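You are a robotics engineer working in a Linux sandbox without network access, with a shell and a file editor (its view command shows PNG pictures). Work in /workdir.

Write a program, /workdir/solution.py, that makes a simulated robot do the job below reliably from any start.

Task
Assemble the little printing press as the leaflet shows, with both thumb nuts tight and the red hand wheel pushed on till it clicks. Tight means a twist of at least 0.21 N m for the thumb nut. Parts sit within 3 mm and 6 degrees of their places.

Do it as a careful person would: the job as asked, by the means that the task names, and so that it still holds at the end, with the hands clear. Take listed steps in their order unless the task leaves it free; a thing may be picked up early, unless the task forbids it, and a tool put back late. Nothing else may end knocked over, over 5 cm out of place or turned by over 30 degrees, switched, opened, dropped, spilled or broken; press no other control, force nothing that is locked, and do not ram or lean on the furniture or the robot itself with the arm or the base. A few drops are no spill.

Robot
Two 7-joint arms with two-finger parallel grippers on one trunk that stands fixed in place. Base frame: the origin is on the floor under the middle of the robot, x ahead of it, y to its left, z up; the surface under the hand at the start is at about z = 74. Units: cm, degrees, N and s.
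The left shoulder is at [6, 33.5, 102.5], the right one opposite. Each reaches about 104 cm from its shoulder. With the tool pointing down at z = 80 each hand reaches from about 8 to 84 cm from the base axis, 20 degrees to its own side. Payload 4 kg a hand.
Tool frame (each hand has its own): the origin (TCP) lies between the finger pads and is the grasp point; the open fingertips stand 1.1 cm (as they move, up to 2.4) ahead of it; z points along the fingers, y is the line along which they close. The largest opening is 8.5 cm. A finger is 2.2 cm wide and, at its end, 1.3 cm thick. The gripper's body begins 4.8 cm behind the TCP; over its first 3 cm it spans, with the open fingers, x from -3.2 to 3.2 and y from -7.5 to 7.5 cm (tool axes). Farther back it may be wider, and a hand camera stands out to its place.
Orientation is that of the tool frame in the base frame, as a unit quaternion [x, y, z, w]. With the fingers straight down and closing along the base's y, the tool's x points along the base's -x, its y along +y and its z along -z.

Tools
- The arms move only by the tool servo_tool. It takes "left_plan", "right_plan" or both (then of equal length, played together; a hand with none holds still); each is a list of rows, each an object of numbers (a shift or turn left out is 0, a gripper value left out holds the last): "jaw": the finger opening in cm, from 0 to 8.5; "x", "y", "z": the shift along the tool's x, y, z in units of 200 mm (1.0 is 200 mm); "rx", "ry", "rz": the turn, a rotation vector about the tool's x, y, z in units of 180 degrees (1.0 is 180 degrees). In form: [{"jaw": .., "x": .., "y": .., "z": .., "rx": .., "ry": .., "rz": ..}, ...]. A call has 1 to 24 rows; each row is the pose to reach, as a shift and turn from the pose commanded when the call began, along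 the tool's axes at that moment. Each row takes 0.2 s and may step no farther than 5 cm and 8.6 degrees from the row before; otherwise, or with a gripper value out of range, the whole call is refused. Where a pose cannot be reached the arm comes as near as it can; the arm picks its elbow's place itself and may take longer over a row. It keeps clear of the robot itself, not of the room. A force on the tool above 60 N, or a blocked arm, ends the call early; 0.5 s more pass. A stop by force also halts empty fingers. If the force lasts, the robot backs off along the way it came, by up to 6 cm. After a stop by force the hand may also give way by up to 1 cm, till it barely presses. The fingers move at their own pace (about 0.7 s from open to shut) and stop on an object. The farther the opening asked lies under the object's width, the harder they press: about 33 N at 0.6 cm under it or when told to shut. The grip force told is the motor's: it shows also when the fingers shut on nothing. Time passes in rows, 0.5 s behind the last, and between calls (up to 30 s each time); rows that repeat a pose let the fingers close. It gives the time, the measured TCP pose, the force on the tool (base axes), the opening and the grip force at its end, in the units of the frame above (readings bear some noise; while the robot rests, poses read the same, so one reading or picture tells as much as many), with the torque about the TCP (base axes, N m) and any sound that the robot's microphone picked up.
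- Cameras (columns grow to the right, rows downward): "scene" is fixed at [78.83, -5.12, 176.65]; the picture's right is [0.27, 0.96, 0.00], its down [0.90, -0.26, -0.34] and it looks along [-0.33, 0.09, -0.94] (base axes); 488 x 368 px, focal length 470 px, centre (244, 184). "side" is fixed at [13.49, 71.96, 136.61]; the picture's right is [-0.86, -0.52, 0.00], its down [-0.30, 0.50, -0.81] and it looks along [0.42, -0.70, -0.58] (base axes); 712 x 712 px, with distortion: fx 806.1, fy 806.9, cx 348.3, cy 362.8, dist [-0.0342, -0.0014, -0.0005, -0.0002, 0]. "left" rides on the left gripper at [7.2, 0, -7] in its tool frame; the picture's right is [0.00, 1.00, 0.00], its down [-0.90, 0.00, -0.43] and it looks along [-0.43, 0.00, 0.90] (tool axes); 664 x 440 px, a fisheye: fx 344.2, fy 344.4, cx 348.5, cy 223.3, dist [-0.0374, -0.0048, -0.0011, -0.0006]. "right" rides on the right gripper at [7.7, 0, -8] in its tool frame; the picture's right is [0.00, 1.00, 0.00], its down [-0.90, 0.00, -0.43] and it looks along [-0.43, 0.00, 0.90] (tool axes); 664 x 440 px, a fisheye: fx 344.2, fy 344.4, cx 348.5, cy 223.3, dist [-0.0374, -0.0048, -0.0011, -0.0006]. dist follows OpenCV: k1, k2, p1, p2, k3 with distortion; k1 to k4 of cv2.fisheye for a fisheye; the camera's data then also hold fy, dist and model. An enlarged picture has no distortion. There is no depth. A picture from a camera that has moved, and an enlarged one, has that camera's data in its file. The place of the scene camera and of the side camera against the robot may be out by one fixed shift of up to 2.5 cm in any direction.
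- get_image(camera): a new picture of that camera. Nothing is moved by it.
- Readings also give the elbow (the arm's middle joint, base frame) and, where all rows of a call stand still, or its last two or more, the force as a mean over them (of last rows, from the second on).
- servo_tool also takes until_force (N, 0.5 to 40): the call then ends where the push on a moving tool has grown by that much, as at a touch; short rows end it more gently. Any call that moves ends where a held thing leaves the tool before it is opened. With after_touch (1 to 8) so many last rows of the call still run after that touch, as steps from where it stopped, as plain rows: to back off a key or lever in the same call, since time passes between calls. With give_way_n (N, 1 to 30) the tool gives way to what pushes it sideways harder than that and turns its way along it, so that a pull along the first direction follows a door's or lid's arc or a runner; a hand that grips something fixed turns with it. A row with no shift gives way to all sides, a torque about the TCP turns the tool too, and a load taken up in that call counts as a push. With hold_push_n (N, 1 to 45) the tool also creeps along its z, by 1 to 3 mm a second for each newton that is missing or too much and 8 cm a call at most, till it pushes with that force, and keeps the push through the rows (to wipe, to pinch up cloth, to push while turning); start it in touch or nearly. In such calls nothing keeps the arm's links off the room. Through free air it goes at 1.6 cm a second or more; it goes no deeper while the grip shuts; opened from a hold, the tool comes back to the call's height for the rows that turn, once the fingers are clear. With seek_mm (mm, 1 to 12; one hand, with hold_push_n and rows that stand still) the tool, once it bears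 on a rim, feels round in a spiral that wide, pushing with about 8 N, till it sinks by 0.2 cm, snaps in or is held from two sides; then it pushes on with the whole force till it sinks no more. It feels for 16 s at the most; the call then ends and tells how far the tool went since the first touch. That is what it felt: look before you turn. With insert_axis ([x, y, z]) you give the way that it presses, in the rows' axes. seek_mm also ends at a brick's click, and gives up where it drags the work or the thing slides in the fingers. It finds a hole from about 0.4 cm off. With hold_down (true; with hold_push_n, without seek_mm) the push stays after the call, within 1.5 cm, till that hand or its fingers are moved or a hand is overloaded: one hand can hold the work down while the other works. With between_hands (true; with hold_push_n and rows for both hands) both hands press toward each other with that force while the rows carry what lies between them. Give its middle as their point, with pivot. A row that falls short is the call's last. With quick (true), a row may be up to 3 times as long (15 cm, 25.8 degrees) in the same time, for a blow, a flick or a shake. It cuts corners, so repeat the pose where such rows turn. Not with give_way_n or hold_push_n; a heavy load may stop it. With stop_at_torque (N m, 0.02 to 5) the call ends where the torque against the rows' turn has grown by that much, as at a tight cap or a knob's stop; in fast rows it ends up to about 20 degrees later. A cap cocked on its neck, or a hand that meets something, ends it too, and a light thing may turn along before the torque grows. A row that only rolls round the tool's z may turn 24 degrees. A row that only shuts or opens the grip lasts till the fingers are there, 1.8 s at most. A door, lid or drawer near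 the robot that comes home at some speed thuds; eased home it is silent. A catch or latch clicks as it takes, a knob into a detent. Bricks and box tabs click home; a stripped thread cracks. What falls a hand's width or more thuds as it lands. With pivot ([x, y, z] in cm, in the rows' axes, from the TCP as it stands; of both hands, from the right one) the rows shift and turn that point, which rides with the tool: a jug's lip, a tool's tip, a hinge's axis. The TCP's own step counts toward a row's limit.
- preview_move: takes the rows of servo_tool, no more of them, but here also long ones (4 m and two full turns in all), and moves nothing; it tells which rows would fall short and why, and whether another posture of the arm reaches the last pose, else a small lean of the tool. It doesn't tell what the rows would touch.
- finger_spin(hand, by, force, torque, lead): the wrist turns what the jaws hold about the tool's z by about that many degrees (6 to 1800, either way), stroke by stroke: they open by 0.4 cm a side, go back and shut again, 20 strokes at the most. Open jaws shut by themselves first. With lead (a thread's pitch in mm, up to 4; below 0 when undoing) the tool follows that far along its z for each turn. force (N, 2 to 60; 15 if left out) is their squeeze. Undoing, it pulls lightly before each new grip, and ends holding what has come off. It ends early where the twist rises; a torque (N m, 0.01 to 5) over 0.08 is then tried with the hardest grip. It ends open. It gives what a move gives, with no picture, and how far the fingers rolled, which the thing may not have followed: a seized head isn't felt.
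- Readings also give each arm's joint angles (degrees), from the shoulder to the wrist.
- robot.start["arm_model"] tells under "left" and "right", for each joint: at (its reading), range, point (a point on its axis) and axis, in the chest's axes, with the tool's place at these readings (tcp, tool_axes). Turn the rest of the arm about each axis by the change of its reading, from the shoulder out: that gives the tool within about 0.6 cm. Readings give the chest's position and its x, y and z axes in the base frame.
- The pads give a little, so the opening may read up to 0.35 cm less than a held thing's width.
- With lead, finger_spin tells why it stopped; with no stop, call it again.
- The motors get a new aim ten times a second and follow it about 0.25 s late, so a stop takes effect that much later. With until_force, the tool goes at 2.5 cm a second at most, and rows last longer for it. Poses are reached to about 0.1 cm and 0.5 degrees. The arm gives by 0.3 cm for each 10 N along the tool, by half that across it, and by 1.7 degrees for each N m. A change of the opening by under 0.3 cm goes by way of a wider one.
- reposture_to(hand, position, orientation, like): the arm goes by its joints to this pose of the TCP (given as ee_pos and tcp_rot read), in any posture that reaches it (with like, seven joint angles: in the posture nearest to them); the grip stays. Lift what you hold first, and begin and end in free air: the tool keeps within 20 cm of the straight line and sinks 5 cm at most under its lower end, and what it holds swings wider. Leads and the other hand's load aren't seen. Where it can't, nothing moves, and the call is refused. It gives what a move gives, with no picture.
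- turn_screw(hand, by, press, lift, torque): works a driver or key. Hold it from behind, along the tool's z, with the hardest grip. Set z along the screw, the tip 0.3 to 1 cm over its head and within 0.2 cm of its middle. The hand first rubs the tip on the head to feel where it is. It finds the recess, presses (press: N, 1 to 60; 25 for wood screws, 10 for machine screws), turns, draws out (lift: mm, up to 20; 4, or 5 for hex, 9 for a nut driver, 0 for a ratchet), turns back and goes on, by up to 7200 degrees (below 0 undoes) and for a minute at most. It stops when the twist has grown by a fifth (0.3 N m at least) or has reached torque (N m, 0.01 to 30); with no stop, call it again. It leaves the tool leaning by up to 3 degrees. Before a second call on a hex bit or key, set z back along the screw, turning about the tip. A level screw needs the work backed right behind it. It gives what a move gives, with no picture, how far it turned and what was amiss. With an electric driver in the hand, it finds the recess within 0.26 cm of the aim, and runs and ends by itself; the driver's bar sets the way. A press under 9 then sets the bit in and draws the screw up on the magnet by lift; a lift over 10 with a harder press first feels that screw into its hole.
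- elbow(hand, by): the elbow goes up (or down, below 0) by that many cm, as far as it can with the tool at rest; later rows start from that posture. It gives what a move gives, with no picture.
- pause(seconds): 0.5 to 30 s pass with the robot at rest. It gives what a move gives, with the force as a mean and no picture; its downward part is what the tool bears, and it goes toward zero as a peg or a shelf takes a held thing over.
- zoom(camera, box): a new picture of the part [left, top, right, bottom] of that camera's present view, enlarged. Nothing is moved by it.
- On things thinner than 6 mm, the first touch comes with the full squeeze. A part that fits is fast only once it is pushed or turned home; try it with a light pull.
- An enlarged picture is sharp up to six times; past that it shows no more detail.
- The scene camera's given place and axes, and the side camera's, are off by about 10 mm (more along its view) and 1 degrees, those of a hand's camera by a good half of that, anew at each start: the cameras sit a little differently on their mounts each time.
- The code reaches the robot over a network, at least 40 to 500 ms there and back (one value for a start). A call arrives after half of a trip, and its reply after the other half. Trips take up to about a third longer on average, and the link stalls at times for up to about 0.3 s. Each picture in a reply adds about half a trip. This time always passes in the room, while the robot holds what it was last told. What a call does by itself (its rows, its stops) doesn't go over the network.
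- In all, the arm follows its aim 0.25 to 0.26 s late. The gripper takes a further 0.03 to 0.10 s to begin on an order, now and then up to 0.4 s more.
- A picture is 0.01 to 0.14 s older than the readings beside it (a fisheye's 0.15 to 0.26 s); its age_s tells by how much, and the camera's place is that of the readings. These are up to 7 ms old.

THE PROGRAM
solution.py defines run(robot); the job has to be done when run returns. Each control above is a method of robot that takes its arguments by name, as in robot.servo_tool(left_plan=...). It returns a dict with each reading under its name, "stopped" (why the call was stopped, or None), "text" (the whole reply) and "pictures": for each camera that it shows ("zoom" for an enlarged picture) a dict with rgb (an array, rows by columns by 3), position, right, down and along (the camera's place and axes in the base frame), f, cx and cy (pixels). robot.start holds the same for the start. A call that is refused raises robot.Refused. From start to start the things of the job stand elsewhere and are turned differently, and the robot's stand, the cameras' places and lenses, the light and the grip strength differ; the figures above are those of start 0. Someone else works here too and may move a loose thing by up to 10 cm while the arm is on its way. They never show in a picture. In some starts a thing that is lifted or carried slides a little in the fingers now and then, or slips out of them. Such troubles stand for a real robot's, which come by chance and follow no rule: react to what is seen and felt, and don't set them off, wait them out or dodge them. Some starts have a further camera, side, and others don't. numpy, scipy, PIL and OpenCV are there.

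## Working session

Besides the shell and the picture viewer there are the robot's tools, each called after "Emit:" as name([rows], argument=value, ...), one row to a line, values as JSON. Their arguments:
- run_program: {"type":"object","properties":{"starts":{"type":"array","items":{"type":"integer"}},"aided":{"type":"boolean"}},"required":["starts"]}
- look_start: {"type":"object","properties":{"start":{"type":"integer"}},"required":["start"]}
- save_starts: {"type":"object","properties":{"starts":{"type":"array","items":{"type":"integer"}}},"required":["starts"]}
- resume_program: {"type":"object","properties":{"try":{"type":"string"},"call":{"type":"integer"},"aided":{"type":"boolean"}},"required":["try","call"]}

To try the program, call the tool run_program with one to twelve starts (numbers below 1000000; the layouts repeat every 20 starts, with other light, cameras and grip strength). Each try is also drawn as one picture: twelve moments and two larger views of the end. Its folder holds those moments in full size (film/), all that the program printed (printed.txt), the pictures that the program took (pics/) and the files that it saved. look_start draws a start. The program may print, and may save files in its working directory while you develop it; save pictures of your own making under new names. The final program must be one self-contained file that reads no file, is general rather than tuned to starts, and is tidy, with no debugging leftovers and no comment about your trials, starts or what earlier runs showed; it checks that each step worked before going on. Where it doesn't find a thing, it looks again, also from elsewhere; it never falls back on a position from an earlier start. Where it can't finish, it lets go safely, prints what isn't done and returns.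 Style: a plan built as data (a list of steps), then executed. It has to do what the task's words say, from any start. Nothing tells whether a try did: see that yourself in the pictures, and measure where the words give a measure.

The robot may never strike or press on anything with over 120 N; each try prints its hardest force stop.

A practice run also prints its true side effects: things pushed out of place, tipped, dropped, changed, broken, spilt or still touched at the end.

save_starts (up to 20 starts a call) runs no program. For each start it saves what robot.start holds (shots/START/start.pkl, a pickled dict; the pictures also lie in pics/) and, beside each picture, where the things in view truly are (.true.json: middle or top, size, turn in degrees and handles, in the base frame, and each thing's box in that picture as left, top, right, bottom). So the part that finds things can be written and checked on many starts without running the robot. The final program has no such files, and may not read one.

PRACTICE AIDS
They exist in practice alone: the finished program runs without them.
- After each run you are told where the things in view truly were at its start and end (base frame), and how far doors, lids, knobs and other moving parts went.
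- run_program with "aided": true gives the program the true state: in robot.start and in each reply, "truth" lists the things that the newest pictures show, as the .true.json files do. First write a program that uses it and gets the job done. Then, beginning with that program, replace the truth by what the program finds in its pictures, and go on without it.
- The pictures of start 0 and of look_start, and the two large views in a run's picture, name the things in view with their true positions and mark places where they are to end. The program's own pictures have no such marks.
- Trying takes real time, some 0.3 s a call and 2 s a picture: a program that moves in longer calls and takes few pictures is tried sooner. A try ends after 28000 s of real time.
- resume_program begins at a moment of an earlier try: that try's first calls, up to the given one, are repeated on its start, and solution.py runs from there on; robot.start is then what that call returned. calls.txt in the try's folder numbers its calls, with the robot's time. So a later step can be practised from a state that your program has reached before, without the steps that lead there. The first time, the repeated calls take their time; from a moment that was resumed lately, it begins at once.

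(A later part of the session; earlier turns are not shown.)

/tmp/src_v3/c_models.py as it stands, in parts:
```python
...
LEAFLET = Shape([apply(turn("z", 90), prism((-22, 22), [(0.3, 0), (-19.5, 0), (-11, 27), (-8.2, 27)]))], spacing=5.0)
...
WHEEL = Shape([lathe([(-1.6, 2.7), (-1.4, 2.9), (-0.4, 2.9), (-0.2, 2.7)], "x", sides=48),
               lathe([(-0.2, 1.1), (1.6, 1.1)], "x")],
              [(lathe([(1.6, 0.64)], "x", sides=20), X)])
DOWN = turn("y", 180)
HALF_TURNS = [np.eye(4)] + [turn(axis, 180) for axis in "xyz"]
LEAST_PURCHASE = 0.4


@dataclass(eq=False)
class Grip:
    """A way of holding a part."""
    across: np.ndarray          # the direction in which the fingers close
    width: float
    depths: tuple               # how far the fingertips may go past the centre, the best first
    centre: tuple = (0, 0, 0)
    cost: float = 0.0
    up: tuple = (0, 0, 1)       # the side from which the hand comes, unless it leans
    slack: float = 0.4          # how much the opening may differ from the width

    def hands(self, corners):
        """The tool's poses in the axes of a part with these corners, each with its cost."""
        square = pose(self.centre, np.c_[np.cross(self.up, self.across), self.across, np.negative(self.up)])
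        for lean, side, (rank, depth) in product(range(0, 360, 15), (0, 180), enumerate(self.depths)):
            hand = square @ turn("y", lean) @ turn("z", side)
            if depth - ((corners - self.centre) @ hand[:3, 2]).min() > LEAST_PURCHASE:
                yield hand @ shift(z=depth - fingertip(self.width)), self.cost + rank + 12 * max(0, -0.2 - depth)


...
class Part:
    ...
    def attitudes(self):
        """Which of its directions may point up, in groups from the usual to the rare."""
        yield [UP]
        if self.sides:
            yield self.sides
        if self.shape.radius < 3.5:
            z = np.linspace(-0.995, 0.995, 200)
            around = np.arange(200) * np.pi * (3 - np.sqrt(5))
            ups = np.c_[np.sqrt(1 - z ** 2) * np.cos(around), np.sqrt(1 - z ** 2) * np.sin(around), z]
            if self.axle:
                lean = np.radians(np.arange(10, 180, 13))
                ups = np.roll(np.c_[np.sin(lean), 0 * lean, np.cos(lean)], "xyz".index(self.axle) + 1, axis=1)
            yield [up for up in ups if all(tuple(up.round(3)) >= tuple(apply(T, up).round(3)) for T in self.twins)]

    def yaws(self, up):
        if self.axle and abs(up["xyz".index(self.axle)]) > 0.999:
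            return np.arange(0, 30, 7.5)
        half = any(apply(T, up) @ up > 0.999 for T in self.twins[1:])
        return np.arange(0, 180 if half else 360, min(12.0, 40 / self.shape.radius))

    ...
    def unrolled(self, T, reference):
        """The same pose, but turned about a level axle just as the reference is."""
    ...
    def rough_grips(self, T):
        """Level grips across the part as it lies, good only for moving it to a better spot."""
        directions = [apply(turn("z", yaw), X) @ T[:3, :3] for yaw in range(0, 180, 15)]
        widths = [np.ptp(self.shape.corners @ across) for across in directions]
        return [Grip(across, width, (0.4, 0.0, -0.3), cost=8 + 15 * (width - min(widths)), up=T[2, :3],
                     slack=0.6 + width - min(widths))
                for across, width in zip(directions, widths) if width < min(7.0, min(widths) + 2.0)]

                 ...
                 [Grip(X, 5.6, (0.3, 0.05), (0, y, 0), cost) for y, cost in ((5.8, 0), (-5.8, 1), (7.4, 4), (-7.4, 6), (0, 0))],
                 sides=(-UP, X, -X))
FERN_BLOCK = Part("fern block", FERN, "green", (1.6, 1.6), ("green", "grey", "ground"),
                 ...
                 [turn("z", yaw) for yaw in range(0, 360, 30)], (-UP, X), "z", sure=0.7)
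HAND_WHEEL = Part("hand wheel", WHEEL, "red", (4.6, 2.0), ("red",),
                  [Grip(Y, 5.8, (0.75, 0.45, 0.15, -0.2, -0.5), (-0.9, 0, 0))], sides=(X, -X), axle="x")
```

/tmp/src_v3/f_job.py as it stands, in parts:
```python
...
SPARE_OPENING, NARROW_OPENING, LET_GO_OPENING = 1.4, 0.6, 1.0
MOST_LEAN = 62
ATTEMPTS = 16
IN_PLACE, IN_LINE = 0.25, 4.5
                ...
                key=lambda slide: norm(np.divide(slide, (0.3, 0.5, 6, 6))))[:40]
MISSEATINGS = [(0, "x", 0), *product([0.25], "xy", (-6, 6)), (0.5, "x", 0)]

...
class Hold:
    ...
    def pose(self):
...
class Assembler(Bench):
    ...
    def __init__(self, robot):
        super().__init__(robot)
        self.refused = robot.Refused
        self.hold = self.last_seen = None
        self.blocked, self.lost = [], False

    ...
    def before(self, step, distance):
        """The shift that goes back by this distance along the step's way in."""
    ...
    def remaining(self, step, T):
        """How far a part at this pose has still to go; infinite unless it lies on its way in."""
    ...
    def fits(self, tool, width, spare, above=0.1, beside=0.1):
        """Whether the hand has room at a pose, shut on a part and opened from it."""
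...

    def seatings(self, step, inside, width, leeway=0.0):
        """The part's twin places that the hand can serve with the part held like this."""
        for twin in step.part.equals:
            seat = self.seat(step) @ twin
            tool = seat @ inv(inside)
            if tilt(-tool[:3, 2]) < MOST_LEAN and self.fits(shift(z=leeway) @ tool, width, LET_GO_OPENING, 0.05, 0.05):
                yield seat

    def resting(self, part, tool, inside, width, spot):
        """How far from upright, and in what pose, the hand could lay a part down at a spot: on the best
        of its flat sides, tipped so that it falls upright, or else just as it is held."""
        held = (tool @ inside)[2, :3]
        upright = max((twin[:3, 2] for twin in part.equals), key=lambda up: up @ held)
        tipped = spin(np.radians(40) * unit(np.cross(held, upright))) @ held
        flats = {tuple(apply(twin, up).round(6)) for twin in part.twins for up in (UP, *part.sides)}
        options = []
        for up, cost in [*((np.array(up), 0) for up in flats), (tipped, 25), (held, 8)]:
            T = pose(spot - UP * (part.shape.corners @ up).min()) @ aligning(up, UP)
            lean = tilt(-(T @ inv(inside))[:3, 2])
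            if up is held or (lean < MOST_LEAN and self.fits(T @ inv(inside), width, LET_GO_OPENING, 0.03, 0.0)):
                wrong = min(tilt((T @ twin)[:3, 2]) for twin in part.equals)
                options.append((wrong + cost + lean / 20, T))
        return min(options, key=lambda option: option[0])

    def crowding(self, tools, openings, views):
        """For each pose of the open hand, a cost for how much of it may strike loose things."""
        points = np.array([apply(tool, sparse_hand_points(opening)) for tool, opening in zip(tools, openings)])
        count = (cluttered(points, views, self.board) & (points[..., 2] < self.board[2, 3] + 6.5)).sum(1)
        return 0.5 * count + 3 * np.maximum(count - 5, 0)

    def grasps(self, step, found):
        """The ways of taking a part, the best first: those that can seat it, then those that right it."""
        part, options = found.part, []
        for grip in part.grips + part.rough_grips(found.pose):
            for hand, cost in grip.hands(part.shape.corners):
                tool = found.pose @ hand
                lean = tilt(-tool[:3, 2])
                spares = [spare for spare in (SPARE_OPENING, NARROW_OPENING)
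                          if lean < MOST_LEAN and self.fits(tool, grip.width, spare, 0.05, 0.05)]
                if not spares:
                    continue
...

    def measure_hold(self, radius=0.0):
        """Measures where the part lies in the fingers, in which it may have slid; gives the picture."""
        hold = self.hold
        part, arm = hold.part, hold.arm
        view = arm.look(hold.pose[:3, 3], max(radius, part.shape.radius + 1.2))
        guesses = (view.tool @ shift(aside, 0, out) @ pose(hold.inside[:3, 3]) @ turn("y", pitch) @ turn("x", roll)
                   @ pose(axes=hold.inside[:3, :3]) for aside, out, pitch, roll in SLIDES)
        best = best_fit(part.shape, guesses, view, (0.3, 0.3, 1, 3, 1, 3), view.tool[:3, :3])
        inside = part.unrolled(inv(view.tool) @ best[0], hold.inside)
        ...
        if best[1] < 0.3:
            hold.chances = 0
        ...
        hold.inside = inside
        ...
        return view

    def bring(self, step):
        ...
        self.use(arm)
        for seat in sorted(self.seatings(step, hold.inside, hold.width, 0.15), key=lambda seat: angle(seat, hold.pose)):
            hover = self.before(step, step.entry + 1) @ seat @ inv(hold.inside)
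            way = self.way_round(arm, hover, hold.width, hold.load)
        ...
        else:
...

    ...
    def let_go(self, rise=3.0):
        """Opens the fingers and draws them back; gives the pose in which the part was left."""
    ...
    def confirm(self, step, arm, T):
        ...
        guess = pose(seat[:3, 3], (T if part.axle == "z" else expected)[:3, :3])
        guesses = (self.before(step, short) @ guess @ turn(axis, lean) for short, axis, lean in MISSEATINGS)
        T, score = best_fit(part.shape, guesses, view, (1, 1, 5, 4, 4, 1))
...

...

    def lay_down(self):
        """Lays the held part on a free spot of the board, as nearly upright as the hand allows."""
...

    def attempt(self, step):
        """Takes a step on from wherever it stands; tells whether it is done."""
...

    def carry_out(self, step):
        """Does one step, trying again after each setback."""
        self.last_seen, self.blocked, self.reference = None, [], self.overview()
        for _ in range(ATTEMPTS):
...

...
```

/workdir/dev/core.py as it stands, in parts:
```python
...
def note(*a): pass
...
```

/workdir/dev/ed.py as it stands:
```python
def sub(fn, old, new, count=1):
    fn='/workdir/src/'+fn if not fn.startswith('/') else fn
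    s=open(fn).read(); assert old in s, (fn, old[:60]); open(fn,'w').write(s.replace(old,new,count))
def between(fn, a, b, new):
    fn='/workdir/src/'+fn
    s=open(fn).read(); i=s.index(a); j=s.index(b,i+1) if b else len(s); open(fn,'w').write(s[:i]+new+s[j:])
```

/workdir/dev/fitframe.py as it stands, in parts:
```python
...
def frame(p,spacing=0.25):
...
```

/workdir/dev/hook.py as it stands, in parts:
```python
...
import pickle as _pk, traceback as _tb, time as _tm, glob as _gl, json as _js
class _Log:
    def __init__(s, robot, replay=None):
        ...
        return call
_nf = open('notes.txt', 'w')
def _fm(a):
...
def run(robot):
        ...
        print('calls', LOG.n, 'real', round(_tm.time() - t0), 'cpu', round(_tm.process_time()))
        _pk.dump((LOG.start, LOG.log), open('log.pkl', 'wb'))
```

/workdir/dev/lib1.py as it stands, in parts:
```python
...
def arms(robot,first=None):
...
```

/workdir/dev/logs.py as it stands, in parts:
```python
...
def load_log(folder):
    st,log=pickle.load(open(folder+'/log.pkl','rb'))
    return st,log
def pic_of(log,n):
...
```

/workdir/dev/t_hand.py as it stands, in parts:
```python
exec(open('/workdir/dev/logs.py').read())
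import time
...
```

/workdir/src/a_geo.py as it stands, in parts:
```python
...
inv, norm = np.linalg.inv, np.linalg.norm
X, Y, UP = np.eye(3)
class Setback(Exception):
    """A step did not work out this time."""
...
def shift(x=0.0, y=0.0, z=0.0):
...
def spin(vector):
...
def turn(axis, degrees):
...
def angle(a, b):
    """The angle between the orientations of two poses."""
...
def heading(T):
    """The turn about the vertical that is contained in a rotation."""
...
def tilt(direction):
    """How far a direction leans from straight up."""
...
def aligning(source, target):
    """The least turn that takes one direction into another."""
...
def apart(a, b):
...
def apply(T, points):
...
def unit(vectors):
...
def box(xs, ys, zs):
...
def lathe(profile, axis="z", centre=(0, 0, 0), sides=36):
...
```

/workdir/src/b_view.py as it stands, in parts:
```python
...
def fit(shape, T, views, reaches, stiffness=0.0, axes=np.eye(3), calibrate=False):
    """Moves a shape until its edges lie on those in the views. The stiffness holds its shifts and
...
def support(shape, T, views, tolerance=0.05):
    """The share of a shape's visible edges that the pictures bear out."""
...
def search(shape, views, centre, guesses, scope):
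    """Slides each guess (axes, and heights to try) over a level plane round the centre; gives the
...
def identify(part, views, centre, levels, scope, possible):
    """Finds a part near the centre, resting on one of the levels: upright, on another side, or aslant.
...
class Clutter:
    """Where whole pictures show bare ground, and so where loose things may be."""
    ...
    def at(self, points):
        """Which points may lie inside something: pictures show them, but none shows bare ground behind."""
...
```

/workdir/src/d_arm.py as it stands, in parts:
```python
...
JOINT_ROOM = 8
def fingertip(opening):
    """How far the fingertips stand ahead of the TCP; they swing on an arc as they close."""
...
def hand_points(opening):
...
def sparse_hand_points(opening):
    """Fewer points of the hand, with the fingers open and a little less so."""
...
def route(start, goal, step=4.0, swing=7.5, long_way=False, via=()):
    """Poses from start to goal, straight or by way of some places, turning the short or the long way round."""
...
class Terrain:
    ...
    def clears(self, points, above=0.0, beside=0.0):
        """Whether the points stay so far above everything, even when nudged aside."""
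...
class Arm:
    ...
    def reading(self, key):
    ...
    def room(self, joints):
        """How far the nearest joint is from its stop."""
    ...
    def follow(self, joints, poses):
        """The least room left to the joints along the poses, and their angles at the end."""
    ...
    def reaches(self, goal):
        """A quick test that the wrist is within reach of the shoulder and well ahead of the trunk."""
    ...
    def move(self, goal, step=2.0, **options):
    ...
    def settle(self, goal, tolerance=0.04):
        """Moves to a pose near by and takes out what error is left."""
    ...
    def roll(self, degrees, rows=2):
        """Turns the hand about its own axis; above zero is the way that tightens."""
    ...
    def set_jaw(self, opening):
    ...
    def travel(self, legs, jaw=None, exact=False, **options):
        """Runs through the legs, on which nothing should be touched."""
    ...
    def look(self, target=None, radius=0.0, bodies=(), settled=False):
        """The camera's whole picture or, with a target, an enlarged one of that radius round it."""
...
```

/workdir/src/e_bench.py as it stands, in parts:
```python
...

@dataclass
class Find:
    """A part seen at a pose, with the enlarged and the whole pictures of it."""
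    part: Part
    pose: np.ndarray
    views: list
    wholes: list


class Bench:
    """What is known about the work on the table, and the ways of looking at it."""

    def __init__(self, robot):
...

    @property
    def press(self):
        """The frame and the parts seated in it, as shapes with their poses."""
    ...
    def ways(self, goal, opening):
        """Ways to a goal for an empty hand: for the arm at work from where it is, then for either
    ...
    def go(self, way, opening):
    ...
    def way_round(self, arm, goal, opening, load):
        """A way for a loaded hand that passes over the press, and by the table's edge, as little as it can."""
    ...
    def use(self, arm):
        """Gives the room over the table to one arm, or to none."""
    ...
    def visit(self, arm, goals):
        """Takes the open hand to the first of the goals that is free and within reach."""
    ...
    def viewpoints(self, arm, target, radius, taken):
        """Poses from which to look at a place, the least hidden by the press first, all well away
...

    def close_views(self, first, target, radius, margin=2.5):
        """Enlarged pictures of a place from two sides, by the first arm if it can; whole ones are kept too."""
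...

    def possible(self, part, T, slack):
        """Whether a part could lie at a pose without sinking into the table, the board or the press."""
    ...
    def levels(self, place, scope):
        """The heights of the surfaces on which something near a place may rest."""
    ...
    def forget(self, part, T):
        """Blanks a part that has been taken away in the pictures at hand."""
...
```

```bash
cd /workdir; python - <<'E'
import re,glob,collections,numpy as np
D=collections.defaultdict(list)
for f in sorted(glob.glob('runs/01[23]_*/notes.txt')):
    L=open(f).read().split('\n')
    for i,l in enumerate(L):
        m=re.search(r'examined (.*?) \[(.*?)\] \[(.*?)\] (\S+) (\S+) (\S+)',l)
        if m:
            p,q=[np.array(m[k].split(),float) for k in (2,3)]
            nxt=L[i+1].split()[2] if len(L[i+1].split())>2 else ''
            D[m[1]].append((float(m[6]),round(np.linalg.norm((p-q)[:2]),1),nxt in('grasp','grasps','confirm'),float(m[5])))
for k,v in D.items():
    print(k,'ACC',' '.join(f"{s:.2f}"+(f"*{d}" if d>1.5 else '')+('t' if t>8 else '') for s,d,a,t in sorted(v) if a))
    print('    REJ',' '.join(f"{s:.2f}" for s,d,a,t in sorted(v) if not a))
E
```

```text
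steel roller ACC 0.63 0.63 0.65*1.6 0.66 0.66 0.66 0.67 0.67 0.68 0.69 0.69 0.69 0.70 0.70 0.71 0.71 0.71 0.72 0.72 0.72 0.73 0.73 0.73 0.74 0.74 0.76 0.77 0.81
    REJ 0.09 0.13
press bed ACC 0.61 0.61*3.5 0.66*1.7 0.70 0.71 0.72 0.73 0.74 0.74 0.74*3.7 0.75 0.76 0.77 0.77*1.8 0.78 0.78 0.81 0.81 0.81 0.82 0.82 0.82 0.82 0.83 0.83 0.83 0.83 0.83 0.84 0.89t 0.90t 0.92 0.92 0.93t 0.94t
    REJ 
fern block ACC 0.70 0.71 0.71 0.71 0.72 0.72 0.72 0.72 0.73 0.73 0.73 0.74 0.74 0.74 0.74 0.75 0.75 0.75 0.75 0.77 0.77 0.77t 0.78 0.78 0.79 0.79 0.80 0.82 0.83 0.83 0.84
    REJ 0.60 0.62 0.64 0.70 0.72 0.75 0.75 0.75 0.75 0.77 0.77 0.77 0.78 0.78 0.80 0.81 0.83 0.83 0.97 1.00
rubber roller ACC 0.70 0.72 0.72 0.74 0.75 0.77 0.77 0.77 0.77 0.77 0.79 0.80 0.80*2.5 0.84 0.84 0.85 0.86 0.86 0.87
    REJ 0.05 0.08 0.09 0.13 0.19 0.19 0.23 0.26 0.26 0.28 0.41 0.45
bearing ACC 0.65t 0.65 0.66t 0.66 0.66t 0.67t 0.67t 0.68t 0.68t 0.68t 0.69t 0.69t 0.69t 0.69t 0.69t 0.70t 0.72t 0.72t 0.72t 0.72t 0.72 0.73t 0.73t 0.73t 0.73 0.74t 0.74t 0.74t 0.74t 0.74t 0.74 0.74 0.75 0.75 0.75t 0.75t 0.75 0.75 0.75t 0.75 0.75 0.75 0.76 0.76 0.76t 0.76 0.76t 0.76 0.77 0.77 0.77 0.77 0.77t 0.77 0.77 0.77 0.78 0.78 0.78 0.78 0.78 0.78 0.79 0.79 0.79 0.79 0.79 0.80t 0.80 0.80 0.81 0.81 0.81 0.81 0.81 0.82 0.82 0.82 0.82 0.83 0.83 0.83t 0.83t 0.85t
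    REJ 0.00 0.19 0.20 0.20 0.20 0.23 0.25 0.29 0.30 0.34 0.36 0.39 0.42 0.43 0.70 0.83
top plate ACC 0.78 0.80 0.81 0.81 0.83 0.83 0.84 0.84 0.85 0.85 0.86 0.87 0.88 0.89 0.91 0.92
    REJ 0.33 0.51
thumb nut ACC 0.73 0.76 0.76 0.76 0.77 0.77 0.77 0.77 0.78 0.78 0.79 0.79 0.79 0.79 0.79 0.81 0.81 0.82 0.82 0.83t 0.85 0.85t 0.86 0.89t 0.90t
    REJ 0.05 0.13 0.14 0.16 0.16 0.21 0.62 0.78 0.80 0.80 0.80 0.80 0.80 0.81
hand wheel ACC 0.69 0.78t 0.82 0.82*1.6 0.84t 0.84t 0.85t 0.86t 0.86t 0.86t 0.86 0.86 0.86 0.88t 0.88t 0.88t 0.88 0.89t 0.90t 0.90t 0.90t 0.90t 0.91 0.91 0.91 0.92t 0.93t
    REJ 
```

```bash
cd /workdir; cat > /tmp/e2.py <<'E'
exec(open('/workdir/dev/ed.py').read())
between('c_models.py','    slack: float = 0.4 ','@dataclass(eq=False)\nclass Part','''    narrowest: float = np.inf   # the least opening that counts as a hold, if well under the width

    def hands(self, corners, asides):
        """The tool's poses in the axes of a part with these corners, each with its cost."""
        square = pose(self.centre, np.c_[np.cross(self.up, self.across), self.across, np.negative(self.up)])
        for lean, side, (rank, depth), aside in product(range(0, 360, 15), (0, 180), enumerate(self.depths), asides):
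            hand = square @ turn("y", lean) @ turn("z", side)
            if depth - ((corners - self.centre) @ hand[:3, 2]).min() > LEAST_PURCHASE:
                yield (hand @ shift(aside, 0, depth - fingertip(self.width)),
                       self.cost + rank + 12 * max(0, -0.2 - depth) + 10 * abs(aside))

    def holds_at(self, opening):
        return min(self.narrowest, self.width - 0.4) < opening < self.width + 0.4


''')
between('c_models.py','        if self.shape.radius < 3.5:','    def yaws(','''        z = np.linspace(-0.995, 0.995, 200)
        around = np.arange(200) * np.pi * (3 - np.sqrt(5))
        ups = np.c_[np.sqrt(1 - z ** 2) * np.cos(around), np.sqrt(1 - z ** 2) * np.sin(around), z]
        if self.axle:
            lean = np.radians(np.arange(10, 180, 10))
            ups = np.roll(np.c_[np.sin(lean), 0 * lean, np.cos(lean)], "xyz".index(self.axle) + 1, axis=1)
        yield [up for up in ups if np.ptp(self.shape.corners @ up) < 8.5
               and all(tuple(up.round(3)) >= tuple(apply(T, up).round(3)) for T in self.twins)]

''')
between('c_models.py','        return [Grip(across, width, (0.4, 0.0, -0.3), cost=8','    @property\n    def equals','''        return [Grip(across, width, (0.4, 0.0, -0.3), cost=8 + 15 * (width - min(widths)), up=T[2, :3], narrowest=0.8)
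                for across, width in zip(directions, widths) if width < min(7.0, min(widths) + 2.0)]

    def top(self, T):
        """The direction of the part that ought to point up, as near to doing so as its symmetry allows."""
        return max(((T @ twin)[:3, 2] for twin in self.equals), key=lambda top: top[2])

    def resting(self, T, hand, width):
        """How far from upright, and with which direction up, a hand that took the part from this pose
        could lay it down: on its best flat side, tipped so that it falls upright, or else as it was."""
        held, tops = T[2, :3], np.array(self.equals)[:, :3, 2]
        tipped = spin(np.radians(40) * unit(np.cross(held, self.top(T) @ T[:3, :3]))) @ held
        flats = np.unique([apply(twin, up).round(6) for twin in self.twins for up in (UP, *self.sides)], axis=0)
        fingers, options = apply(hand, hand_points(width)), []
        for up, cost in [*((up, 0) for up in flats), (tipped, 25), (held, 8)]:
            lean, wrong = np.degrees(np.arccos(np.clip([-hand[:3, 2] @ up, (tops @ up).max()], -1, 1)))
            if up is held or (lean < MOST_LEAN and (fingers @ up).min() > (self.shape.corners @ up).min() + 0.03):
                options.append((wrong + cost + lean / 20, up))
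        return min(options, key=lambda option: option[0])

''')
sub('c_models.py','LEAST_PURCHASE = 0.4\n','LEAST_PURCHASE, MOST_LEAN = 0.4, 62\n')
sub('c_models.py','''                 sides=(-UP, X, -X))''','''                 sides=(-UP, X, -X), sure=0.66)''')
between('c_models.py','HAND_WHEEL = ',None,'''HAND_WHEEL = Part("hand wheel", WHEEL, "red", (4.6, 2.0), ("red",),
                  [Grip(apply(T, Y), 5.8, (0.75, 0.45, 0.15, -0.2, -0.5), (-0.9, 0, 0), up=apply(T, UP))
                   for T in (turn("x", roll) for roll in range(0, 180, 30))],
                  [turn("x", roll) for roll in range(0, 360, 30)], (X, -X), "x")
''')
between('e_bench.py','    def close_views(','    def possible(','''    def close_views(self, first, target, radius, margin=2.5, taken=()):
        """Enlarged pictures of a place from two new sides, by the first arm if it can; whole ones are kept too."""
        views, self.recent = [], []
        for _ in range(2):
            if not any(self.visit(arm, self.viewpoints(arm, target, radius, [*taken, *views]))
                       for arm in sorted(self.arms, key=lambda arm: arm is not first)):
                return []
            first = self.active
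            views.append(first.look(target, radius + margin, self.press))
            self.recent.append(first.look(bodies=self.press + [(LEAFLET, self.leaflet)], settled=True))
        return views

    def examine(self, part, place, scope):
        """Looks closely at a place; gives the part if it lies within the scope of it. What is doubtful
        or off the middle is looked at again."""
        offset = place[1] - self.frame[1, 3] / 2
        arm = self.active if self.active and abs(offset) < 4 else self.arms[int(offset < 0)]
        views = []
        for again in range(3):
            views = self.close_views(arm, place, part.shape.radius, scope + 0.7, views[:1])
            if not views:
                return None
            T, score = identify(part, views, place, self.levels(place, scope), scope, self.possible)
            note("examined", part.name, place, T[:3, 3], heading(T), tilt(T[:3, 2]), score, self.active.name, self.active.joints) #DBG
            if score < part.sure - 0.28 or any(other is part and apart(self.frame @ seat, T) < 1
                                               for other, seat in self.seated):
                return None
            moved = norm((T[:3, 3] - place)[:2])
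            if (score > part.sure - 0.08 and moved < 2.2) or (again and moved < 0.3 and score > part.sure - 0.18):
                for view in self.recent:
                    view.blockers.append((part.shape, T))
                return Find(part, T, views, list(self.recent))
            place, scope = T[:3, 3], 1.8
        return None

''')
sub('f_job.py','MOST_LEAN = 62\n','')
sub('f_job.py','''MISSEATINGS = [(0, "x", 0), *product([0.25], "xy", (-6, 6)), (0.5, "x", 0)]''','''SLIDES += [(aside, 0, 0, 0) for aside in (-0.8, 0.8, -1.3, 1.3)]
MISSEATINGS = [(0, 0, "x", 0), *product([0.25], [0], "xy", (-6, 6)), (0.5, 0, "x", 0),
               *product([0], (-0.5, 0.5, -1, 1), "x", [0])]''')
sub('f_job.py','''        guesses = (self.before(step, short) @ guess @ turn(axis, lean) for short, axis, lean in MISSEATINGS)''',
'''        guesses = (self.before(step, short) @ guess @ shift(y=aside) @ turn(axis, lean)
                   for short, aside, axis, lean in MISSEATINGS)''')
sub('f_job.py','''@dataclass
class Hold:''','''@dataclass
class Grasp:
    """A pose of the tool at which to take a part."""
    cost: float
    tool: np.ndarray
    opening: float
    grip: Grip
    final: bool                 # whether the part can be seated with it


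@dataclass
class Hold:''')
between('f_job.py','    def seatings(','    def measure_hold(','''    def seatings(self, step, inside, width, leeway=0.0):
        """The part's twin places that the hand can serve with the part held like this, the hand most upright first."""
        seats = self.seat(step) @ np.array(step.part.equals)
        for lean, seat in sorted(((tilt(-(seat @ inv(inside))[:3, 2]), seat) for seat in seats), key=lambda pair: pair[0]):
            if lean < MOST_LEAN and self.fits(shift(z=leeway) @ seat @ inv(inside), width, LET_GO_OPENING, 0.05, 0.05):
                yield seat

    def grasps(self, step, found, grip, asides, clutter):
        """The ways of taking a part with a grip. Those cost least that can seat it, then those that right it."""
        part = found.part
        for hand, cost in grip.hands(part.shape.corners, asides):
            tool = found.pose @ hand
            lean = tilt(-tool[:3, 2])
            spares = [spare for spare in (SPARE_OPENING, NARROW_OPENING)
                      if lean < MOST_LEAN and self.fits(tool, grip.width, spare, 0.05, 0.05)]
            if not spares:
                continue
            seat = next(self.seatings(step, inv(hand), grip.width), None) if grip in part.grips else None
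            if seat is None:
                cost += 25 + part.resting(found.pose, hand, grip.width)[0] / 2
            else:
                cost += tilt(-(seat @ hand)[:3, 2]) / 6
            cost += lean / 12 + sum(20 for other in self.tried if apart(tool, other) < 1.2 and
                                    abs(tool[:3, 1] @ other[:3, 1]) > 0.9)
            for spare in spares:
                opening = min(8.5, grip.width + spare)
                yield Grasp(cost + 6 * (spare < SPARE_OPENING) + clutter.cost(apply(tool, sparse_hand_points(opening))),
                            tool, opening, grip, seat is not None)

    def approaches(self, step, found):
        """The grasps that an arm can reach, and carry on to the seat if they are meant to, with their
        ways. The choice is widened while nothing good turns up."""
        part, clutter = found.part, Clutter(found.wholes, self.board)
        every_grip = part.grips + part.rough_grips(found.pose)
        for grips, asides, limit in ((part.grips, [0], 25), (every_grip, [0], 100),
                                     (every_grip, [0, -0.6, 0.6, -1.1, 1.1], np.inf)):
            grasps = [grasp for grip in grips for grasp in self.grasps(step, found, grip, asides, clutter) if grasp.cost < limit]
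            note("grasps", len(grasps), sorted(grasp.cost for grasp in grasps)[:8]) #DBG
            for grasp in sorted(grasps, key=lambda grasp: grasp.cost)[:200]:
                start, inside, width = grasp.tool @ shift(z=-4), inv(grasp.tool) @ found.pose, grasp.grip.width
                if not self.terrain.clears(apply(start, hand_points(grasp.opening)), 0.1, 0.1):
                    continue
                load = apply(inside, part.shape.corners)
                hovers = [self.before(step, step.entry + 1) @ seat @ inv(inside) for seat in self.seatings(step, inside, width)]
                for way in self.ways(start, grasp.opening):
                    onward = (self.way(way.arm, hover, width, load, (start, way.joints)) for hover in hovers)
                    if way.arm.room(way.arm.follow(way.joints, [grasp.tool])[1]) > JOINT_ROOM / 2 and \\
                            (not grasp.final or any(onward)):
                        yield way, grasp

    def pick(self, step, found):
        """Takes a part up and measures it in the fingers."""
        way, grasp = next(self.approaches(step, found), (None, None))
        if not way:
            raise Setback(f"there is no way to grasp the {found.part.name}")
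        part, arm, grip, start = found.part, way.arm, grasp.grip, grasp.tool @ shift(z=-4)
        note("grasp", arm.name, grasp.tool[:3, 3], heading(grasp.tool @ DOWN), tilt(-grasp.tool[:3, 2]), grip.width, grasp.opening, grasp.final, grasp.cost) #DBG
        self.tried.append(grasp.tool)
        self.go(way, grasp.opening)
        arm.settle(start, 0.12)
        view = arm.look(found.pose[:3, 3], part.shape.radius + 1, self.press)
        T = part.unrolled(fit(part.shape, found.pose, found.views + [view], (0.15, 0.08, 0.06)), found.pose)
        note("again", (T - found.pose)[:3, 3], support(part.shape, T, [view])) #DBG
        if support(part.shape, T, [view], 0.08) < 0.35:
            self.lost = True
            self.forget(part, found.pose)
            self.recent.append(arm.look(settled=True))
            raise Setback(f"the {part.name} has moved")
        tool = T @ inv(found.pose) @ grasp.tool
        away = self.before(step, 3) if self.remaining(step, T) < step.entry else shift(z=3)
        try:
            arm.travel([route(arm.pose, tool @ shift(z=-1.2), 0.5)], until_force=5)
            arm.travel([route(arm.pose, tool, 0.25)], until_force=5)
            arm.set_jaw(0)
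            note("shut", (inv(tool) @ arm.pose)[:3, 3], arm.gap, arm.reading("ft_force")) #DBG
            if not grip.holds_at(arm.gap):
                raise Setback(f"the fingers did not close on the {part.name}")
            inside = inv(arm.pose) @ T
            arm.travel([route(arm.pose, away @ arm.pose, 0.5)], until_force=12)
        except Setback:
            arm.set_jaw(grasp.opening)
            arm.move(start, until_force=12)
            raise
        inside = shift(y=-apply(inside, grip.centre)[1]) @ inside
        self.hold = Hold(part, arm, grip.width if grasp.final else arm.gap, inside, 2 if grasp.final else 0)
        self.forget(part, T)
        self.measure_hold()

''')
sub('f_job.py','''key=lambda seat: angle(seat, hold.pose)):''','''
                           key=lambda seat: angle(seat, hold.pose) + 10 * tilt(-(seat @ inv(hold.inside))[:3, 2])):'''.replace('\n','\n',1))
sub('f_job.py','hold.width, 0.15), \n','hold.width, 0.15),\n')
between('f_job.py','    def lay_down(','    def attempt(','''    def awkwardness(self, part, T, clutter):
        """A cost for how hard it will be to take a part that lies on its side from the side of its top."""
        top = part.top(T)
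        if not 30 < tilt(top) < 150:
            return 0.0
        tool = pose(T[:3, 3]) @ turn("z", np.degrees(np.arctan2(top[1], top[0]))) @ turn("y", 45) @ DOWN @ shift(z=-3.5)
        tool = tool @ turn("z", 180 * (tool[2, 0] < 0))
        free = self.fits(tool, 4.0, SPARE_OPENING) and any(arm.reaches(tool) for arm in self.arms)
        return 40 * (not free) + 15 * abs(top[0]) + clutter.cost(apply(tool, sparse_hand_points(5.4)))

    def lay_down(self):
        """Lays the held part on a free spot of the board, as nearly upright as the hand allows, and away
        from where taking it has been tried."""
        hold = self.hold
        part, arm, clutter = hold.part, hold.arm, Clutter(self.recent + self.survey, self.board)
        self.use(arm)
        up = part.resting(hold.pose, inv(hold.inside), hold.width)[1]
        rest = shift(z=-(part.shape.corners @ up).min()) @ aligning(up, UP)
        ring = np.vstack([lathe([(0.3, r)], sides=int(6 * r) + 1) for r in np.arange(0.0, part.shape.radius + 3.5, 1.0)])
        spots = [(300 * clutter.at(spot + ring).mean() + 0.2 * norm(spot - hold.pose[:3, 3])
                  + 15 * sum(norm(spot - tool[:3, 3]) < 6 for tool in self.tried), spot)
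                 for spot in apply(self.board, box(np.arange(-6, 15, 2), np.arange(-32, 33, 2), [0]))
                 if self.terrain.clears(spot + ring)]
        fingers, options = sparse_hand_points(min(8.5, hold.width + LET_GO_OPENING)), []
        for (cost, spot), swing in product(sorted(spots, key=lambda pair: pair[0])[:60], range(-135, 181, 45)):
            T = pose(spot) @ turn("z", heading(hold.pose @ inv(rest)) + swing) @ rest
            tool = T @ inv(hold.inside)
            options.append((cost + abs(swing) / 45 + clutter.cost(apply(tool, fingers)) + self.awkwardness(part, T, clutter), tool))
        for cost, tool in sorted(options, key=lambda pair: pair[0]):
            way = self.fits(shift(z=0.5) @ tool, hold.width, LET_GO_OPENING) and \\
                self.way_round(arm, shift(z=2) @ tool, hold.width, hold.load)
            if way:
                arm.travel(way.legs[:2])
                arm.travel([route(arm.pose, shift(z=2) @ tool, 0.5)], until_force=8)
                arm.move(shift(z=-0.5) @ tool, 0.12, until_force=4)
                note("laid", hold.pose[:3, 3], tilt(hold.pose[:3, 2]), (arm.pose - tool)[:3, 3], tilt(-arm.pose[:3, 2]), cost) #DBG
                return self.let_go()
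        raise Setback(f"there is no room to lay the {part.name} down")

''')
sub('f_job.py','self.blocked, self.lost = [], False','self.tried, self.lost = [], False')
sub('f_job.py','self.last_seen, self.blocked, self.reference','self.last_seen, self.tried, self.reference')
E
python /tmp/e2.py; grep -n "blocked\|crowding\|cluttered\|slack" src/*.py; grep -n -i "leaves\|left the tool\|held thing" runs/012*/printed.txt | head -5
```

```text
src/e_bench.py:226:    def possible(self, part, T, slack):
src/e_bench.py:230:        return (corners[:, 2] > self.board[2, 3] - BOARD_THICKNESS * ~on_board - slack - 0.1).all() and \
src/e_bench.py:231:            not any(shape.holds(apply(inv(at), core), slack).any() for shape, at in self.press)
runs/012_start140/printed.txt:1:set the top plate on the studs: the right arm was stopped: stopped in row 5 (right hand): the held thing left the tool; the commanded pose is now the measured one
runs/012_start142/printed.txt:9:slide the near bearing in: the right arm was stopped: stopped in row 11 (right hand): the held thing left the tool; the commanded pose is now the measured one
runs/012_start142/printed.txt:10:slide the near bearing in: the right arm was stopped: stopped in row 1 (right hand): the held thing left the tool; the commanded pose is now the measured one
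runs/012_start143/printed.txt:1:set the top plate on the studs: the right arm was stopped: stopped in row 5 (right hand): the held thing left the tool; the commanded pose is now the measured one
runs/012_start146/printed.txt:1:set the fern block in the bed: the left arm was stopped: stopped in row 5 (left hand): the held thing left the tool; the commanded pose is now the measured one
```

```bash
cd /workdir; cat > /tmp/e3.py <<'E'
exec(open('/workdir/dev/ed.py').read())
between('f_job.py','''            inside = inv(arm.pose) @ T
            arm.travel([route(arm.pose, away''','    def measure_hold(','''        except Setback:
            arm.set_jaw(grasp.opening)
            arm.move(start)
            raise
        inside = inv(arm.pose) @ T
        inside = shift(y=-apply(inside, grip.centre)[1]) @ inside
        self.hold = Hold(part, arm, grip.width if grasp.final else arm.gap, inside, 2 if grasp.final else 0)
        if arm.move(away @ arm.pose, 0.5, until_force=12)["stopped"] and arm.gap > 0.5:
            self.let_go()
            raise Setback(f"the {part.name} does not come away")
        if grasp.final:
            self.tried.pop()
        self.forget(part, T)
        self.measure_hold()

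''')
sub('f_job.py','''        part, arm = hold.part, hold.arm
        view = arm.look(hold.pose[:3, 3], max(radius''','''        part, arm = hold.part, hold.arm
        view = arm.look(hold.pose[:3, 3], max(radius''')
# hook: log to disk
s=open('/workdir/dev/hook.py').read()
a=s.index('class _Log:'); b=s.index("_nf = open")
s=s[:a]+'''def _entries(fn):
    with open(fn, 'rb') as f:
        while True:
            try: yield _pk.load(f)
            except EOFError: return
class _Log:
    def __init__(s, robot, replay=None):
        s.r, s.Refused, s.start, s.log, s.n, s.count, s.f = robot, robot.Refused, robot.start, [], 0, 0, open('log.pkl', 'wb')
        if replay:
            s.replay, s.count = _entries(replay[0] + '/log.pkl'), replay[1]
            s.start = next(s.replay)
        _pk.dump(s.start, s.f)
    def __getattr__(s, name):
        def call(**kw):
            s.n += 1
            if s.n <= s.count:
                n0, k0, packed = next(s.replay)
                assert n0 == name, (s.n, n0, name)
                r = dict(packed, pictures={c: dict(p, rgb=cv2.imdecode(p['rgb'], 1)) for c, p in packed['pictures'].items()})
            else:
                try: r = getattr(s.r, name)(**kw)
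                except s.Refused:
                    s.n -= 1
                    raise
                if r.get('t', 0) > CAP: raise TimeoutError('time cap')
                packed = dict(r, pictures={c: dict(p, rgb=cv2.imencode('.png', p['rgb'])[1]) for c, p in r['pictures'].items()})
            _pk.dump((name, kw, packed), s.f); s.f.flush()
            s.log.append((name, None, {k: r[k] for k in ('t', 'truth') if k in r}))
            return r
        return call
'''+s[b:]
s=s.replace("""        _pk.dump((LOG.start, LOG.log), open('log.pkl', 'wb'))""","""        print('peak MB', __import__('resource').getrusage(0).ru_maxrss // 1024)""")
open('/workdir/dev/hook.py','w').write(s)
s=open('/workdir/dev/logs.py').read()
s=s.replace("""    st,log=pickle.load(open(folder+'/log.pkl','rb'))
    return st,log""","""    out=[]
    with open(folder+'/log.pkl','rb') as f:
        while True:
            try: out.append(pickle.load(f))
            except EOFError: break
    return out[0] if isinstance(out[0],tuple) else (out[0],out[1:])""")
open('/workdir/dev/logs.py','w').write(s)
E
python /tmp/e3.py; sed -n '/    def pick/,/    def bring/p' src/f_job.py; for f in runs/012*/notes.txt; do grep -B3 "left the tool" $f | cut -c1-130; echo; done | head -120
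```

```text
    def pick(self, step, found):
        """Takes a part up and measures it in the fingers."""
        way, grasp = next(self.approaches(step, found), (None, None))
        if not way:
            raise Setback(f"there is no way to grasp the {found.part.name}")
        part, arm, grip, start = found.part, way.arm, grasp.grip, grasp.tool @ shift(z=-4)
        note("grasp", arm.name, grasp.tool[:3, 3], heading(grasp.tool @ DOWN), tilt(-grasp.tool[:3, 2]), grip.width, grasp.opening, grasp.final, grasp.cost) #DBG
        self.tried.append(grasp.tool)
        self.go(way, grasp.opening)
        arm.settle(start, 0.12)
        view = arm.look(found.pose[:3, 3], part.shape.radius + 1, self.press)
        T = part.unrolled(fit(part.shape, found.pose, found.views + [view], (0.15, 0.08, 0.06)), found.pose)
        note("again", (T - found.pose)[:3, 3], support(part.shape, T, [view])) #DBG
        if support(part.shape, T, [view], 0.08) < 0.35:
            self.lost = True
            self.forget(part, found.pose)
            self.recent.append(arm.look(settled=True))
            raise Setback(f"the {part.name} has moved")
        tool = T @ inv(found.pose) @ grasp.tool
        away = self.before(step, 3) if self.remaining(step, T) < step.entry else shift(z=3)
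        try:
            arm.travel([route(arm.pose, tool @ shift(z=-1.2), 0.5)], until_force=5)
            arm.travel([route(arm.pose, tool, 0.25)], until_force=5)
            arm.set_jaw(0)
            note("shut", (inv(tool) @ arm.pose)[:3, 3], arm.gap, arm.reading("ft_force")) #DBG
            if not grip.holds_at(arm.gap):
                raise Setback(f"the fingers did not close on the {part.name}")
        except Setback:
            arm.set_jaw(grasp.opening)
            arm.move(start)
            raise
        inside = inv(arm.pose) @ T
        inside = shift(y=-apply(inside, grip.centre)[1]) @ inside
        self.hold = Hold(part, arm, grip.width if grasp.final else arm.gap, inside, 2 if grasp.final else 0)
        if arm.move(away @ arm.pose, 0.5, until_force=12)["stopped"] and arm.gap > 0.5:
            self.let_go()
            raise Setback(f"the {part.name} does not come away")
        if grasp.final:
            self.tried.pop()
        self.forget(part, T)
        self.measure_hold()

    def measure_hold(self, radius=0.0):
        """Measures where the part lies in the fingers, in which it may have slid; gives the picture."""
        hold = self.hold
        part, arm = hold.part, hold.arm
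        view = arm.look(hold.pose[:3, 3], max(radius, part.shape.radius + 1.2))
        guesses = (view.tool @ shift(aside, 0, out) @ pose(hold.inside[:3, 3]) @ turn("y", pitch) @ turn("x", roll)
                   @ pose(axes=hold.inside[:3, :3]) for aside, out, pitch, roll in SLIDES)
        best = best_fit(part.shape, guesses, view, (0.3, 0.3, 1, 3, 1, 3), view.tool[:3, :3])
        inside = part.unrolled(inv(view.tool) @ best[0], hold.inside)
        note("in hand", inside[:3, 3], "moved", (inside - hold.inside)[:3, 3], np.degrees(rotvec(inside @ inv(hold.inside))), best[1], arm.gap) #DBG
        if best[1] < 0.3:
            hold.chances = 0
            raise Setback(f"the {part.name} cannot be made out in the fingers")
        hold.inside = inside
        view.blockers.append((part.shape, best[0]))
        return view

    def bring(self, step):
#296 657s again [-0.01 -0 0.01] 0.87
#299 665s shut [0.03 0.06 -0.08] 5.81 [0.3 0.1 -0.3]
#302 668s in hand [-0.03 0.03 1.79] moved [0 0.03 0.02] [0.48 -0.19 0.11] 0.93 5.81
#303 672s SETBACK the right arm was stopped: stopped in row 5 (right hand): the held thing left the tool; the commanded pose is no


#457 935s again [0 0.01 0.06] 0.86
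#460 941s shut [-0.06 -0.05 -0.04] 2.13 [-0.8 0.2 0]
#463 944s in hand [0.01 -0.01 2.63] moved [-0.04 -0.01 0] [-0.58 0.72 0.75] 0.83 2.13
#465 950s SETBACK the right arm was stopped: stopped in row 11 (right hand): the held thing left the tool; the commanded pose is n
--
#499 1081s again [-0.01 -0.01 -0.12] 0.68
#502 1087s shut [0.02 0.04 -0.12] 1.61 [0.9 -0.4 2]
#505 1090s in hand [-0.13 -0.3 2.7] moved [-0.12 -0.3 0.58] [-0.41 -6.17 -0.8] 0.34 1.61
#507 1098s SETBACK the right arm was stopped: stopped in row 1 (right hand): the held thing left the tool; the commanded pose is n

#333 628s again [-0.01 0 -0.02] 0.93
#336 634s shut [-0.02 0.04 -0.03] 5.77 [0.4 -0.2 -0.4]
#339 638s in hand [0.06 0 1.71] moved [0.04 0 -0] [-0.46 0.16 -0.09] 0.94 5.77
#340 641s SETBACK the right arm was stopped: stopped in row 5 (right hand): the held thing left the tool; the commanded pose is no


#164 306s again [-0.01 0 0.05] 0.9
#167 312s shut [-0.08 -0.01 -0.09] 3.99 [-0.3 0.5 0.5]
#170 315s in hand [-0.02 0.01 2.43] moved [-0.09 0.01 0.04] [-0.4 0.77 -0.16] 0.95 3.99
#171 317s SETBACK the left arm was stopped: stopped in row 5 (left hand): the held thing left the tool; the commanded pose is now 



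#124 230s again [0.01 -0.01 0.02] 0.87
#127 236s shut [-0.01 -0.05 -0.11] 5.6 [-0.1 0 0]
#130 239s in hand [5.77 -0.02 2] moved [-0.04 0.01 -0.05] [0.24 -0.16 0.05] 0.92 5.6
#131 242s SETBACK the left arm was stopped: stopped in row 5 (left hand): the held thing left the tool; the commanded pose is now 
--
#241 411s again [-0.01 -0.03 0.08] 0.82
#244 417s shut [-0.06 0.07 -0.06] 3.62 [-0.8 0.4 -0.4]
#247 420s in hand [-0.01 0.02 2.45] moved [-0.07 0.02 0.04] [-0.48 0.76 -0.22] 0.9 3.62
#249 428s SETBACK the left arm was stopped: stopped in row 24 (left hand): the held thing left the tool; the commanded pose is now

#157 307s again [0.01 0.02 0.08] 0.82
#160 312s shut [0.09 -0.03 -0.02] 3.61 [-0.6 0 0.2]
#163 316s in hand [-0.15 0 2.39] moved [-0.06 0 0.02] [1.39 0.6 -0.07] 0.88 3.61
#165 321s SETBACK the left arm was stopped: stopped in row 15 (left hand): the held thing left the tool; the commanded pose is now


#288 487s grasp right [64.3 -12.3 76.77] -62.59 0.1 5.8 True
#292 501s again [-0 -0.02 0.04] 0.94
#295 506s shut [-0.04 0.05 0.02] 5.81 [-0.3 0.3 -0.8]
#296 508s SETBACK the right arm was stopped: stopped in row 6 (right hand): the held thing left the tool; the commanded pose is no
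```

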